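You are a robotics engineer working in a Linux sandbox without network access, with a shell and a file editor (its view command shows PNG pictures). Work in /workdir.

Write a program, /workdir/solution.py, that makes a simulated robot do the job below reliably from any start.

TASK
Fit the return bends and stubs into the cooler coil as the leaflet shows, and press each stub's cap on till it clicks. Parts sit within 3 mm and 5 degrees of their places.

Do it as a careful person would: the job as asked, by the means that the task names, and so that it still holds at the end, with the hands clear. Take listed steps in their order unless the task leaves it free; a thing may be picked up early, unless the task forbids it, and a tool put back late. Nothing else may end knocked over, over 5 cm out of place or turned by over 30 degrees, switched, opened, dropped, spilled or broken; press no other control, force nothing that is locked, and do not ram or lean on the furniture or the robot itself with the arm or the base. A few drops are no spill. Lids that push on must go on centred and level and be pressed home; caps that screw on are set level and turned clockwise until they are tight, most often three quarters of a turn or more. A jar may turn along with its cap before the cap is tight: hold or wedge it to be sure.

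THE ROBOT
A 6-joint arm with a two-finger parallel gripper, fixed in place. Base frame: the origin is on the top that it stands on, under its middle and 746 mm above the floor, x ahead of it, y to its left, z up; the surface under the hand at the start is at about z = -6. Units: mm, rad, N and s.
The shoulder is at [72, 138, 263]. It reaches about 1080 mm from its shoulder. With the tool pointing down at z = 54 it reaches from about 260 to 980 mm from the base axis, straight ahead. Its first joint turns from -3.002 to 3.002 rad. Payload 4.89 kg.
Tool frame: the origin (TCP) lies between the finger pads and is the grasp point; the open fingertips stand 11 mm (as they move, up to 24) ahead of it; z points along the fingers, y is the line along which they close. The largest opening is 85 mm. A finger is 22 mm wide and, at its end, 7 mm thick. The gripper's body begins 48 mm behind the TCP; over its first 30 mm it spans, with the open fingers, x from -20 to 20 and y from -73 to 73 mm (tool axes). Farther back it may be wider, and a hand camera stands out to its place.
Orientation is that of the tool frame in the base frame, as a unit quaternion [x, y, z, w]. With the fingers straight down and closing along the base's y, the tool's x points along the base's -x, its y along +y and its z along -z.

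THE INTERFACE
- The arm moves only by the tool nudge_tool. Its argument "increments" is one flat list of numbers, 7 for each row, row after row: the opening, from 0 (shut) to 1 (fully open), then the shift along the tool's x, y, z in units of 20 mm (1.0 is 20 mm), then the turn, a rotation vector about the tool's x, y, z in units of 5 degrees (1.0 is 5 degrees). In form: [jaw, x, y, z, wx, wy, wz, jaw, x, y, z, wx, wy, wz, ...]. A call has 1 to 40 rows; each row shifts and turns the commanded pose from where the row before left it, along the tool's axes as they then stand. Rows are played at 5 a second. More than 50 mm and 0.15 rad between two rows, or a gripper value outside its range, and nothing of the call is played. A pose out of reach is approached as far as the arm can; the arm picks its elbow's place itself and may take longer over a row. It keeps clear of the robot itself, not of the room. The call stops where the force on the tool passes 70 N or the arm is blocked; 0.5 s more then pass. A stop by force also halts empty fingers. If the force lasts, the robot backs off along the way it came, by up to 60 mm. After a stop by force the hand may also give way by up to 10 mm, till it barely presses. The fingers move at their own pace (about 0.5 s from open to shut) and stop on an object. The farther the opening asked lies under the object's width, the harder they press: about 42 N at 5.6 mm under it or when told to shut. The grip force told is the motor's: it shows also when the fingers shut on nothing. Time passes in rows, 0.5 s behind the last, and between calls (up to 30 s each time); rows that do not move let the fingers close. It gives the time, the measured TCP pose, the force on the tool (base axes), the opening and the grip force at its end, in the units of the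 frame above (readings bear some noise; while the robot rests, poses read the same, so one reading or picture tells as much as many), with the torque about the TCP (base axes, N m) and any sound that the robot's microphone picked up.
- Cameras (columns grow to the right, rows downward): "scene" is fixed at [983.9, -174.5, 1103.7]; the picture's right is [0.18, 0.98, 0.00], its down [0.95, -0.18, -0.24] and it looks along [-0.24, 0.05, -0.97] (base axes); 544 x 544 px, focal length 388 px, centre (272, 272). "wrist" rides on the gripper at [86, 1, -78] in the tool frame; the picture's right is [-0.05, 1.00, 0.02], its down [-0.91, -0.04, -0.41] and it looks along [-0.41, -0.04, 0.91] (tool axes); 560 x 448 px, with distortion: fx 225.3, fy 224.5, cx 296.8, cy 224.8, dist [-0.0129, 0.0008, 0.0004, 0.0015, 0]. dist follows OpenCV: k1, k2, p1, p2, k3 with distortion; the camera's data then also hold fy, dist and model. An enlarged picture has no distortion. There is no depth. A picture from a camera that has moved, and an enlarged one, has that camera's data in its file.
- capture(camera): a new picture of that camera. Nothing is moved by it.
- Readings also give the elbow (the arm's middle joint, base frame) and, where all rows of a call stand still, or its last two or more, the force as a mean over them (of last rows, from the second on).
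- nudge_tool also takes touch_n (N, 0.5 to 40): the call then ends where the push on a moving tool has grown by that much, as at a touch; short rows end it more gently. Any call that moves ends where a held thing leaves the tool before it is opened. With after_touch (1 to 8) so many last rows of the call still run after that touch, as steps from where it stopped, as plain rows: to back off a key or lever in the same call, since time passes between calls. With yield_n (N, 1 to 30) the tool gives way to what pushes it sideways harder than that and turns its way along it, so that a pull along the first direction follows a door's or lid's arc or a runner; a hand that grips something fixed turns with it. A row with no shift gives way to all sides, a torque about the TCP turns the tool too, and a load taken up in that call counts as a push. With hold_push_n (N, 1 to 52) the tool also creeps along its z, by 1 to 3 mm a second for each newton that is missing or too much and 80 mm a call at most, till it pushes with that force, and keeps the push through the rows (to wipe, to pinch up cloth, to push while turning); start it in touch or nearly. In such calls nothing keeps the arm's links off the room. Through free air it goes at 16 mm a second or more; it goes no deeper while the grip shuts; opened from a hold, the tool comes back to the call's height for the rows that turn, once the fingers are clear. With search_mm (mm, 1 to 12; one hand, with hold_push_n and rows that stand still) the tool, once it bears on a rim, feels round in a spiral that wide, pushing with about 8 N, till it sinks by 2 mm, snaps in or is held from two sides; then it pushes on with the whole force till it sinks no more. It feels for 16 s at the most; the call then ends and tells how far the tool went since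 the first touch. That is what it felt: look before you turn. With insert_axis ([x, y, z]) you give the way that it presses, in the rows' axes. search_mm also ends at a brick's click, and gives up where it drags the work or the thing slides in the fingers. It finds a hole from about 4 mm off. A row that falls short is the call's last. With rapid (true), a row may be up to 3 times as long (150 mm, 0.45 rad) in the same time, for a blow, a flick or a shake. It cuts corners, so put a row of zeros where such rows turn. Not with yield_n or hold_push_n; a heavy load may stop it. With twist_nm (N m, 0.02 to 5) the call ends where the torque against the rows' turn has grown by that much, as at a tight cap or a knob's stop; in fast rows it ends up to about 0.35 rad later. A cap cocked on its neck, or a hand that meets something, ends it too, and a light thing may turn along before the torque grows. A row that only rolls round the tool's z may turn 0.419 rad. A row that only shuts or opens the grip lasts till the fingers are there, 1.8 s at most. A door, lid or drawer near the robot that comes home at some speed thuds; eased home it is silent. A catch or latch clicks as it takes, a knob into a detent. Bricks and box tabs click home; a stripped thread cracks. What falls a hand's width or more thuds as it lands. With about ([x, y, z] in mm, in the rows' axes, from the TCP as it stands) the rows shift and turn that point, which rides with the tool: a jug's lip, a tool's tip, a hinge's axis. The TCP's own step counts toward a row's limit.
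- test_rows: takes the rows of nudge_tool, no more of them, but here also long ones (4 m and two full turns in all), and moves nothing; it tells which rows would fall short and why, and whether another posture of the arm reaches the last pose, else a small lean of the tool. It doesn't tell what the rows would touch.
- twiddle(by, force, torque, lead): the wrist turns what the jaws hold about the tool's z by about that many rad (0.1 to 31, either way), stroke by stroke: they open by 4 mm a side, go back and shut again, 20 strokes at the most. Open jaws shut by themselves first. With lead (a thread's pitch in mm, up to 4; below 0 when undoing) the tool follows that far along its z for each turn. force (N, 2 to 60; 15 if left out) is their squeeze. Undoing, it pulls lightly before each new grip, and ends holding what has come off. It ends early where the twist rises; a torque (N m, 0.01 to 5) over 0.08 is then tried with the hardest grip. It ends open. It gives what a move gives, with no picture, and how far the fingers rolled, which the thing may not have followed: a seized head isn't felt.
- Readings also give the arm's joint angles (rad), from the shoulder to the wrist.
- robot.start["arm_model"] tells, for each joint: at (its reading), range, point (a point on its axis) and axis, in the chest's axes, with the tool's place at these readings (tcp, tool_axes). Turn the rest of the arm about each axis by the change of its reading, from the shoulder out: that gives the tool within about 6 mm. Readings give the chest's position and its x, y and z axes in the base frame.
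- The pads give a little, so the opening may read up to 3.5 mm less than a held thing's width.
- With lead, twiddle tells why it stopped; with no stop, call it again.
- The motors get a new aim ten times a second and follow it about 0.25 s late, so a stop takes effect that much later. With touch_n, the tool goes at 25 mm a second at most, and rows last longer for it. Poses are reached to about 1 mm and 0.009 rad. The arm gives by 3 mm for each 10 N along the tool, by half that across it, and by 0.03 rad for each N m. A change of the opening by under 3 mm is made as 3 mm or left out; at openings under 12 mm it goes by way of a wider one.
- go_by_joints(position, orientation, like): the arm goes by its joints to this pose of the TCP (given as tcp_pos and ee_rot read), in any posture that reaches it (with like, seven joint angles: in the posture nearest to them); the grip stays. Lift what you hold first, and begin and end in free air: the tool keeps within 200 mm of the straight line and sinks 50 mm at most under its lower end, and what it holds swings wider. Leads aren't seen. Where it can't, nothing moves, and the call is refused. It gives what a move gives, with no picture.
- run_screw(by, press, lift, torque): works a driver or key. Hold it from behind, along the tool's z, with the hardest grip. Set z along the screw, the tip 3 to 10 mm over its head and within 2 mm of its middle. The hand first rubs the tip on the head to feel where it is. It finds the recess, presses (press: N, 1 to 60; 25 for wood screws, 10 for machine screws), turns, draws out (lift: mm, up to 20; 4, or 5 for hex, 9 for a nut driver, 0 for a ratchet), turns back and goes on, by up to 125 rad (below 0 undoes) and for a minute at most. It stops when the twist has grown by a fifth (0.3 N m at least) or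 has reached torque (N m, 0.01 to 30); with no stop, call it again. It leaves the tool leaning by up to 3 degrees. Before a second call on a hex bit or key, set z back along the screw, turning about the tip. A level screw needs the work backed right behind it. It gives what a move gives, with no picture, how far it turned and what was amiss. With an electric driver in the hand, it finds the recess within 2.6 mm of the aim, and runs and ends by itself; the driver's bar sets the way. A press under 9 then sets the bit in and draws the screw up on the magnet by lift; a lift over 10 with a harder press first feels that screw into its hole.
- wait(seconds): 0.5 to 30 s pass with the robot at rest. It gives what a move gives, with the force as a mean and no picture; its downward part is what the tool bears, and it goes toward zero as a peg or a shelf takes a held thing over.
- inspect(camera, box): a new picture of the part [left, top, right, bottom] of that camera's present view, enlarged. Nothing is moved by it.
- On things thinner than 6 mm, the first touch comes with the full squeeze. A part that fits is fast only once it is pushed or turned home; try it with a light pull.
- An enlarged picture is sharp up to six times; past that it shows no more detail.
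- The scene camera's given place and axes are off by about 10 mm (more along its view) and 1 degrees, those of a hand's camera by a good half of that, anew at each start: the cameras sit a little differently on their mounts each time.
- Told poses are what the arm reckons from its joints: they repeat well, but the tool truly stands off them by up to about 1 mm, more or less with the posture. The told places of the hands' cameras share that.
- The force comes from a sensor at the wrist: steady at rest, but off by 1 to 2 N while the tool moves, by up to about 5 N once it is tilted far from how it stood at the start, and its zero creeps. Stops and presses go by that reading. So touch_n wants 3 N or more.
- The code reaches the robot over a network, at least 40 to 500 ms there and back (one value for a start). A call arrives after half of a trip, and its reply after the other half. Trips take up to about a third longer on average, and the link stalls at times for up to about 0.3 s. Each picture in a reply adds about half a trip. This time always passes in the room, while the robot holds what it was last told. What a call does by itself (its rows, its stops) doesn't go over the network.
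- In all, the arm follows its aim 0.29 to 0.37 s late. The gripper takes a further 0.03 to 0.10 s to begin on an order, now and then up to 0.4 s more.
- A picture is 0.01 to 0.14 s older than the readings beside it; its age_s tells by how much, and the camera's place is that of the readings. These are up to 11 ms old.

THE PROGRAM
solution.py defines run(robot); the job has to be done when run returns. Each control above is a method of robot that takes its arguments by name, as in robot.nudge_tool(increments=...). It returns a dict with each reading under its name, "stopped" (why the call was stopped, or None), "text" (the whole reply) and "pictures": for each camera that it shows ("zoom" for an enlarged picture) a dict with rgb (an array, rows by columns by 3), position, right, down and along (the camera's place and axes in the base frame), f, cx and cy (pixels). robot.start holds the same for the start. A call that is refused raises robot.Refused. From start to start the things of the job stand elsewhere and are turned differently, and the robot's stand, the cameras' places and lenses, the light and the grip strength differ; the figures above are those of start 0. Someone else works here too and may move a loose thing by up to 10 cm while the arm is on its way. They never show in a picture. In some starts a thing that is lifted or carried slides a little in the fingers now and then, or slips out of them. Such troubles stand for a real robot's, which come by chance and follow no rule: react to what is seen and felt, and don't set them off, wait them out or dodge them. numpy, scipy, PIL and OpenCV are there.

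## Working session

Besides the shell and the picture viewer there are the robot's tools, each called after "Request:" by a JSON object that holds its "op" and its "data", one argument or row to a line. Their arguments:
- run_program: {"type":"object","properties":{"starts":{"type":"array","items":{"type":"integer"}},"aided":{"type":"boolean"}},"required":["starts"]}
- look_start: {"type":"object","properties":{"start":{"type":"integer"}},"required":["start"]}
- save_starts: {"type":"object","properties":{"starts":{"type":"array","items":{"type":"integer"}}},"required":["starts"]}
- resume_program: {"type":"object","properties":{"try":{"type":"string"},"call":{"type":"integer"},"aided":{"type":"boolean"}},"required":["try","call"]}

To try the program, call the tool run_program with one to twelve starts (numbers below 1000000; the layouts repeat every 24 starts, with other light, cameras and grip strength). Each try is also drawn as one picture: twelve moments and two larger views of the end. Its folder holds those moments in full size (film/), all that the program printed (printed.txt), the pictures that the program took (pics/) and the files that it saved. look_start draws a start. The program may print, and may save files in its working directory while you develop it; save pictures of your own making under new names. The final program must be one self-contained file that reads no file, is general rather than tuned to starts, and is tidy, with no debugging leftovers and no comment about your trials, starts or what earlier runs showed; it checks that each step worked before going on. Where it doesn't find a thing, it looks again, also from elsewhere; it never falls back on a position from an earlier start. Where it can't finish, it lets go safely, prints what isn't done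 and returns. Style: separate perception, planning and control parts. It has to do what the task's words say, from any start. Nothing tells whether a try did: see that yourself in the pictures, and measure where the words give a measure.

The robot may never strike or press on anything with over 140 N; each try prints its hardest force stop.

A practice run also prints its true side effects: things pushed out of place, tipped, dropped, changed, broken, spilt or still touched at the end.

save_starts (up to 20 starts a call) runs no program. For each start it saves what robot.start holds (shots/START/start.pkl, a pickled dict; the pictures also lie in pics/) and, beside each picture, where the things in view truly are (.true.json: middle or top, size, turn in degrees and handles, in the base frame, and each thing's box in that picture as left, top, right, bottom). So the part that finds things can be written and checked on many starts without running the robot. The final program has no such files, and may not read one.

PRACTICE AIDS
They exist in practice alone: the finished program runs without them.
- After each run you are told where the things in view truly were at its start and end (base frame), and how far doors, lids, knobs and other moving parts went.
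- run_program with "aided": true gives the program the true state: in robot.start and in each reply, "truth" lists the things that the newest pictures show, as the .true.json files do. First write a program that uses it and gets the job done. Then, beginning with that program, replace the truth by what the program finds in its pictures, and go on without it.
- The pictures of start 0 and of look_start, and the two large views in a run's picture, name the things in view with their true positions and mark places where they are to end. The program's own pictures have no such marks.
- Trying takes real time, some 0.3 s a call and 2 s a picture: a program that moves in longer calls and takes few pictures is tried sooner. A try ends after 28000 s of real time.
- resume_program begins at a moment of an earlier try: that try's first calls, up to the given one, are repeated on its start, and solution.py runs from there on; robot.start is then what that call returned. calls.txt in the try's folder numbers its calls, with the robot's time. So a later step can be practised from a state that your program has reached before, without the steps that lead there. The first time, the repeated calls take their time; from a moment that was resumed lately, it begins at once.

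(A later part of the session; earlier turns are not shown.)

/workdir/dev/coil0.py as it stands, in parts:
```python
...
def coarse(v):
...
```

View /workdir/v/a.png

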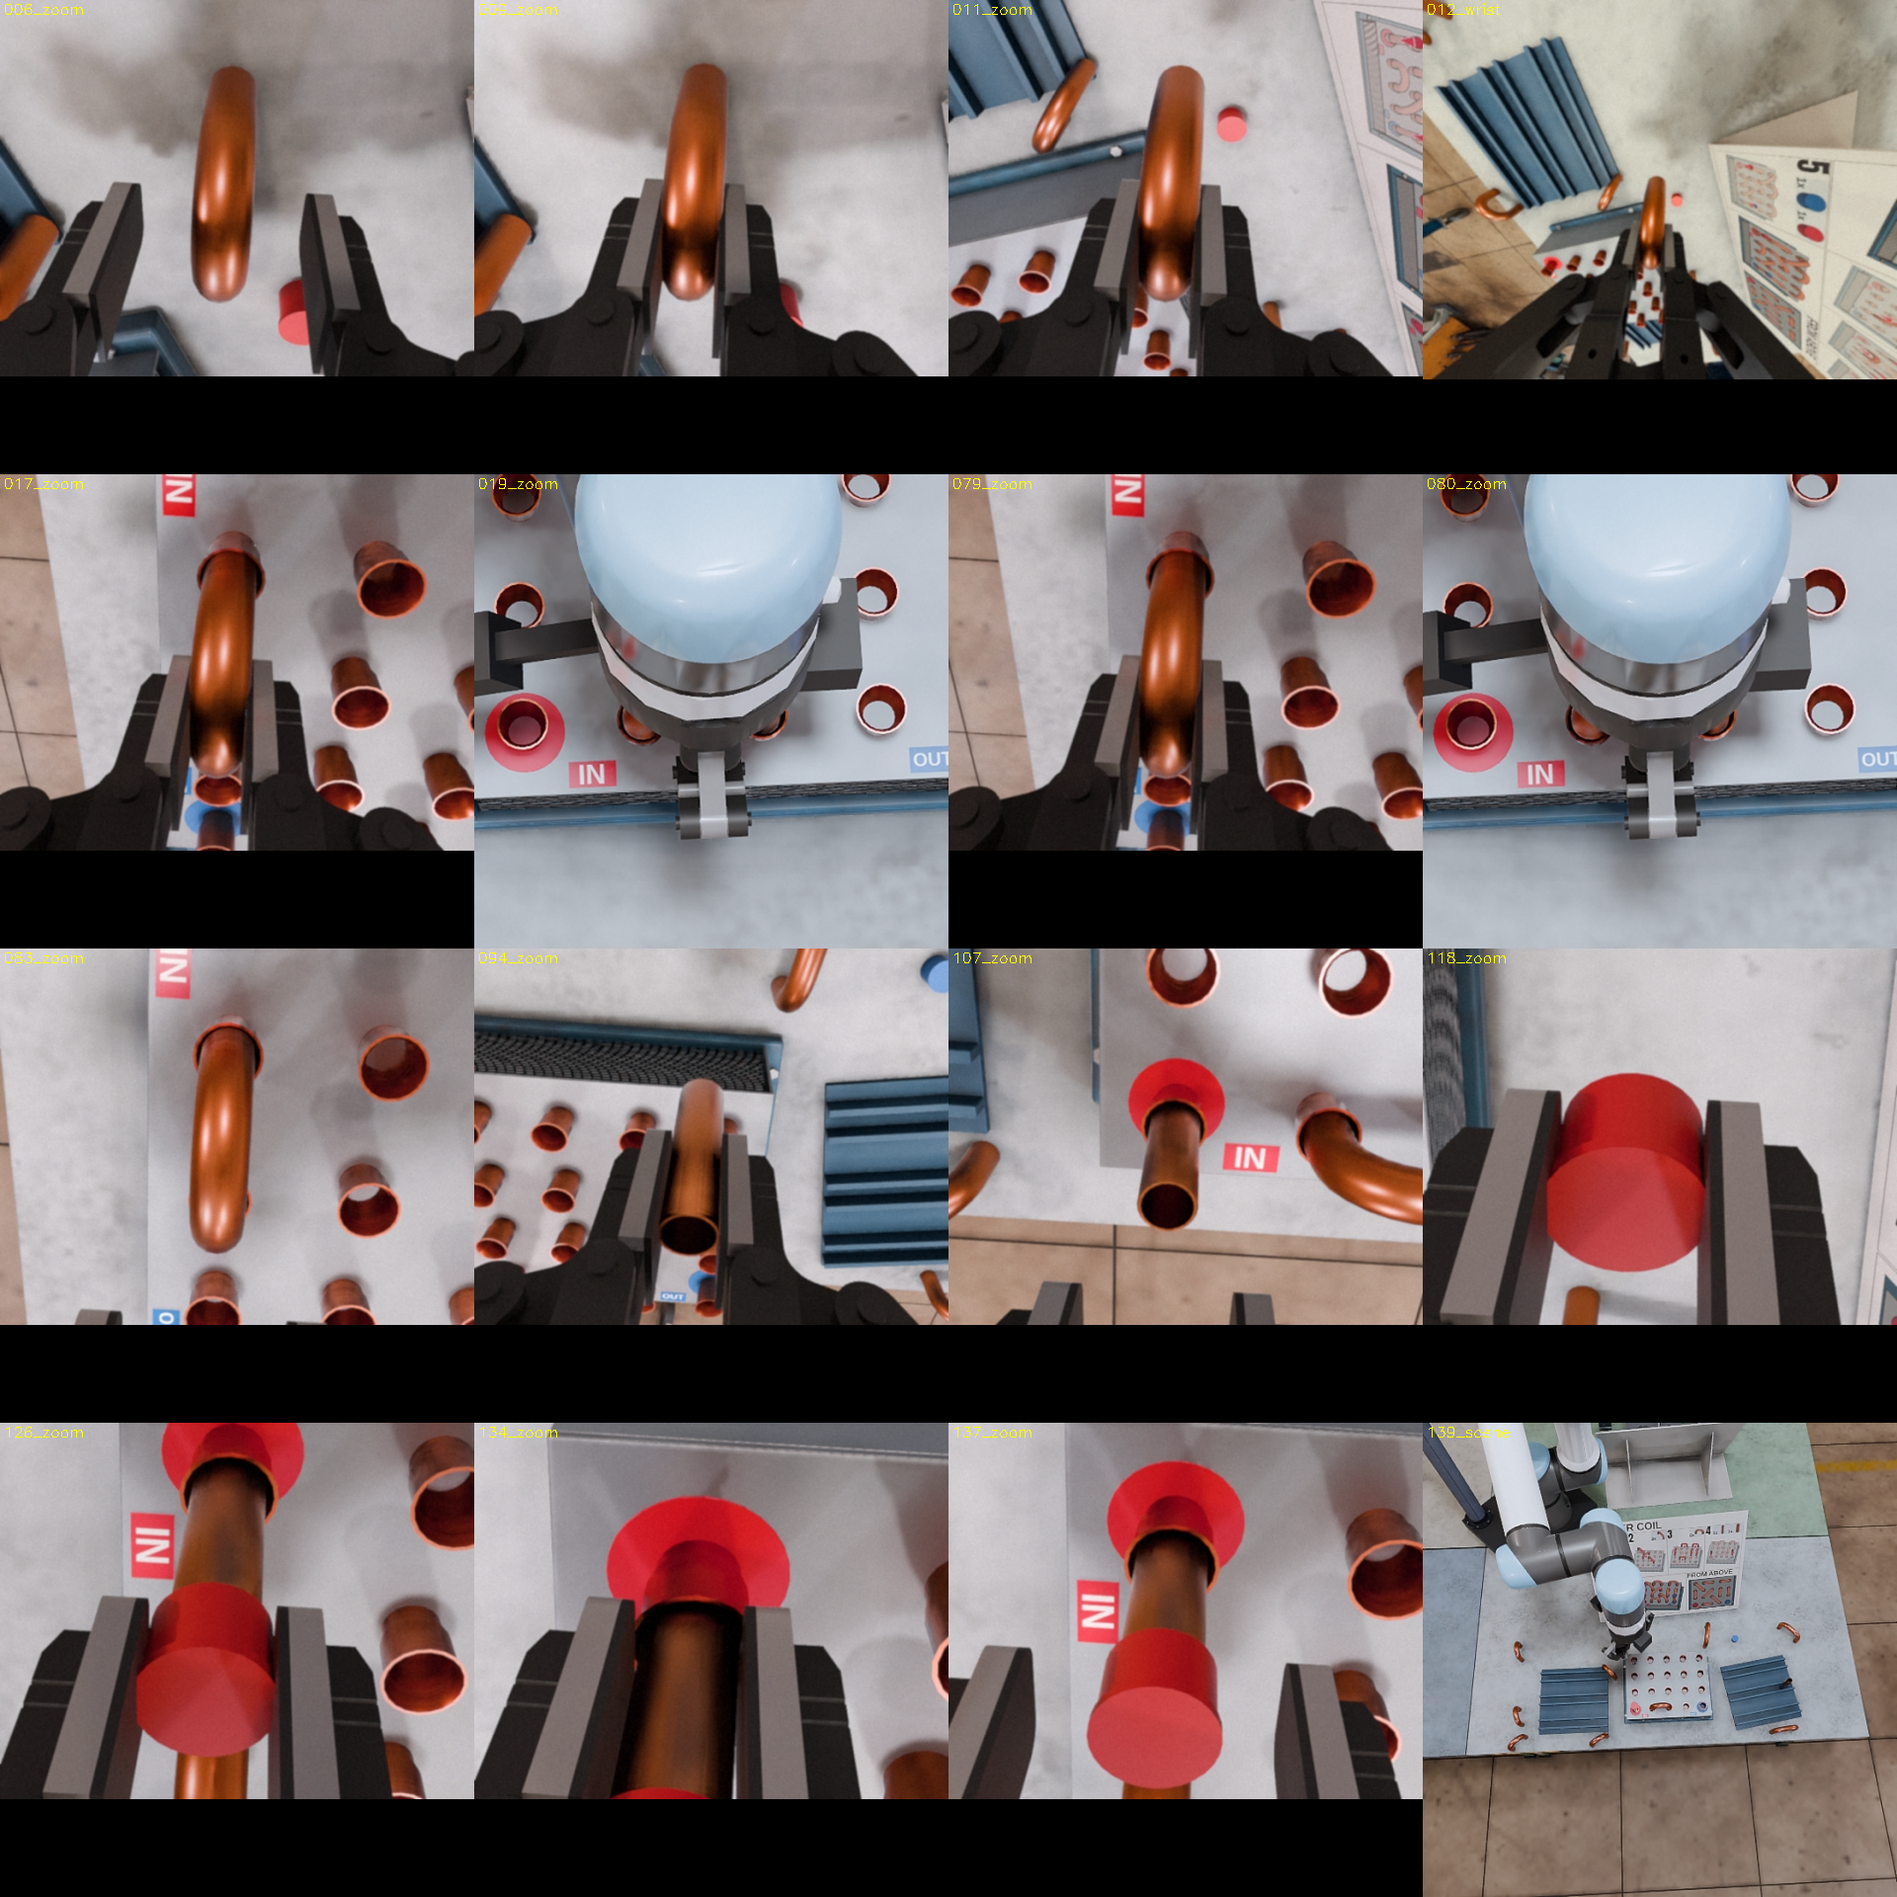

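```bash
cd /workdir; cat > dev/layouts.py <<'E'
import json, os, pickle, numpy as np, cv2
co=pickle.load(open('dev/coarse.pkl','rb'))
L={i:dict(things=[],coil=[]) for i in range(24)}
for s in sorted(map(int,os.listdir('shots'))):
    l=L[s%24]
    if s in co and co[s][0]>.8: l['coil'].append([*co[s][1],co[s][2]])
    for c in ('scene','wrist'):
        for t in json.load(open(f'shots/{s}/pics/000_{c}.true.json'))['things']:
            if not any(u['name']==t['name'] and np.linalg.norm(np.subtract(u['centre'],t['centre']))<8 for u in l['things']): l['things'].append(t)
pickle.dump(L,open('dev/layouts.pkl','wb'))
ims=[]
for i,l in L.items():
    im=np.full((400,480,3),255,np.uint8)
    px=lambda p:(int(240-p[1]/3.6),int(340-p[0]/3.6))
    def box(c,sz,yaw,col,th=1):
        u=np.array([np.cos(yaw),np.sin(yaw)]); v=np.array([-u[1],u[0]])
        cv2.polylines(im,[np.array([px(np.array(c[:2])+a*u*sz[0]/2+b*v*sz[1]/2) for a,b in((-1,-1),(1,-1),(1,1),(-1,1))])],True,col,th)
    for t in l['things']: box(t['centre'],t['size'],np.radians(t['yaw']),(0,0,0) if 'coil' in t['name'] else (150,150,150) if 'die' in t['name'] else (255,100,0) if 'rack' in t['name'] or 'blue' in t['name'] else (0,0,255) if 'red' in t['name'] else (0,120,220),2)
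    if l['coil']:
        c=np.mean(l['coil'],0); box(c,(260,200),c[2],(0,140,0),2)
        R=np.array([[np.cos(c[2]),np.sin(c[2])],[-np.sin(c[2]),np.cos(c[2])]])
        P=np.array([R@(np.array(t['centre'][:2])-c[:2]) for t in l['things'] if 'leaf' not in t['name'] and 'rack' not in t['name']])
        print(i,'base',(R@(np.array([60,0])-c[:2])).round(),'parts',P.min(0).round(),P.max(0).round(),[(t['name'][:3],(R@(np.array(t['centre'][:2])-c[:2])).round().tolist(),round((t['yaw']-np.degrees(c[2])+90)%360-90)) for t in l['things'] if 'leaf' in t['name']])
    cv2.circle(im,px((60,0)),int(75/3.6),(0,0,0),-1); cv2.circle(im,px((60,0)),int(925/3.6),(200,0,200),1)
    cv2.putText(im,str(i),(5,25),0,.8,(0,0,255),2); cv2.rectangle(im,(0,0),(479,399),(0,0,0))
    ims.append(im)
cv2.imwrite('v/a.png',cv2.resize(np.vstack([np.hstack(ims[i*6:i*6+6]) for i in range(4)]),None,fx=.68,fy=.68,interpolation=cv2.INTER_AREA))
print({t['name'] for l in L.values() for t in l['things']})
E
python3 dev/layouts.py
```

```text
0 base [-443.  387.] parts [-434. -150.] [428. 209.] [('coi', [21.0, 359.0], 6)]
1 base [-300.  604.] parts [-461. -158.] [425. 263.] [('coi', [103.0, 359.0], 13)]
2 base [-277.  603.] parts [-458. -109.] [464. 204.] [('coi', [-18.0, 377.0], 1), ('die', [76.0, 772.0], 159)]
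3 base [381. 632.] parts [-392. -126.] [467. 225.] [('coi', [98.0, 368.0], -1)]
4 base [451. 370.] parts [-476. -172.] [455. 243.] [('coi', [-115.0, 350.0], -4), ('die', [20.0, 722.0], 210)]
5 base [-290.  629.] parts [-428. -151.] [454. 159.] [('coi', [88.0, 348.0], 1)]
6 base [-452.  353.] parts [-437. -144.] [471. 215.] [('coi', [-7.0, 351.0], -13)]
7 base [-345.  394.] parts [-426. -133.] [493. 200.] [('coi', [9.0, 376.0], 9)]
9 base [-437.  408.] parts [-443. -126.] [370. 229.] [('coi', [-17.0, 362.0], -3), ('die', [-51.0, 820.0], 186)]
10 base [456. 376.] parts [-432. -142.] [418. 227.] []
11 base [-442.  285.] parts [-301. -159.] [416. 180.] []
12 base [-314.  637.] parts [-445. -138.] [459. 218.] [('coi', [99.0, 337.0], 10), ('die', [110.0, 829.0], 184)]
13 base [-353.  575.] parts [-452. -157.] [401. 157.] [('coi', [20.0, 340.0], 4), ('die', [16.0, 789.0], 179)]
14 base [-280.  692.] parts [-434. -125.] [474. 194.] [('die', [36.0, 753.0], 176)]
15 base [-333.  595.] parts [-461. -143.] [452. 237.] [('die', [-14.0, 769.0], 155), ('coi', [-69.0, 328.0], 5)]
16 base [-426.  403.] parts [-418. -119.] [441. 229.] [('coi', [30.0, 391.0], -2)]
17 base [466. 382.] parts [-450. -145.] [371. 213.] [('coi', [31.0, 385.0], 2)]
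18 base [354. 599.] parts [-397. -147.] [440. 244.] [('coi', [-22.0, 392.0], -6)]
19 base [474. 376.] parts [-293. -126.] [449. 231.] []
20 base [-305.  608.] parts [-476.  -87.] [437. 220.] [('coi', [-66.0, 358.0], 2)]
21 base [-328.  612.] parts [-371. -123.] [433. 167.] [('coi', [-40.0, 349.0], 3)]
22 base [-287.  652.] parts [-416.  -56.] [476. 290.] [('coi', [44.0, 359.0], 0)]
23 base [-414.  354.] parts [-425. -127.] [440. 215.] []
{'die set leaflet', 'bend rack', 'red stub cap', 'blue stub cap', 'long return bend', 'short return bend', 'long copper stub', 'coil leaflet', 'short copper stub'}
```

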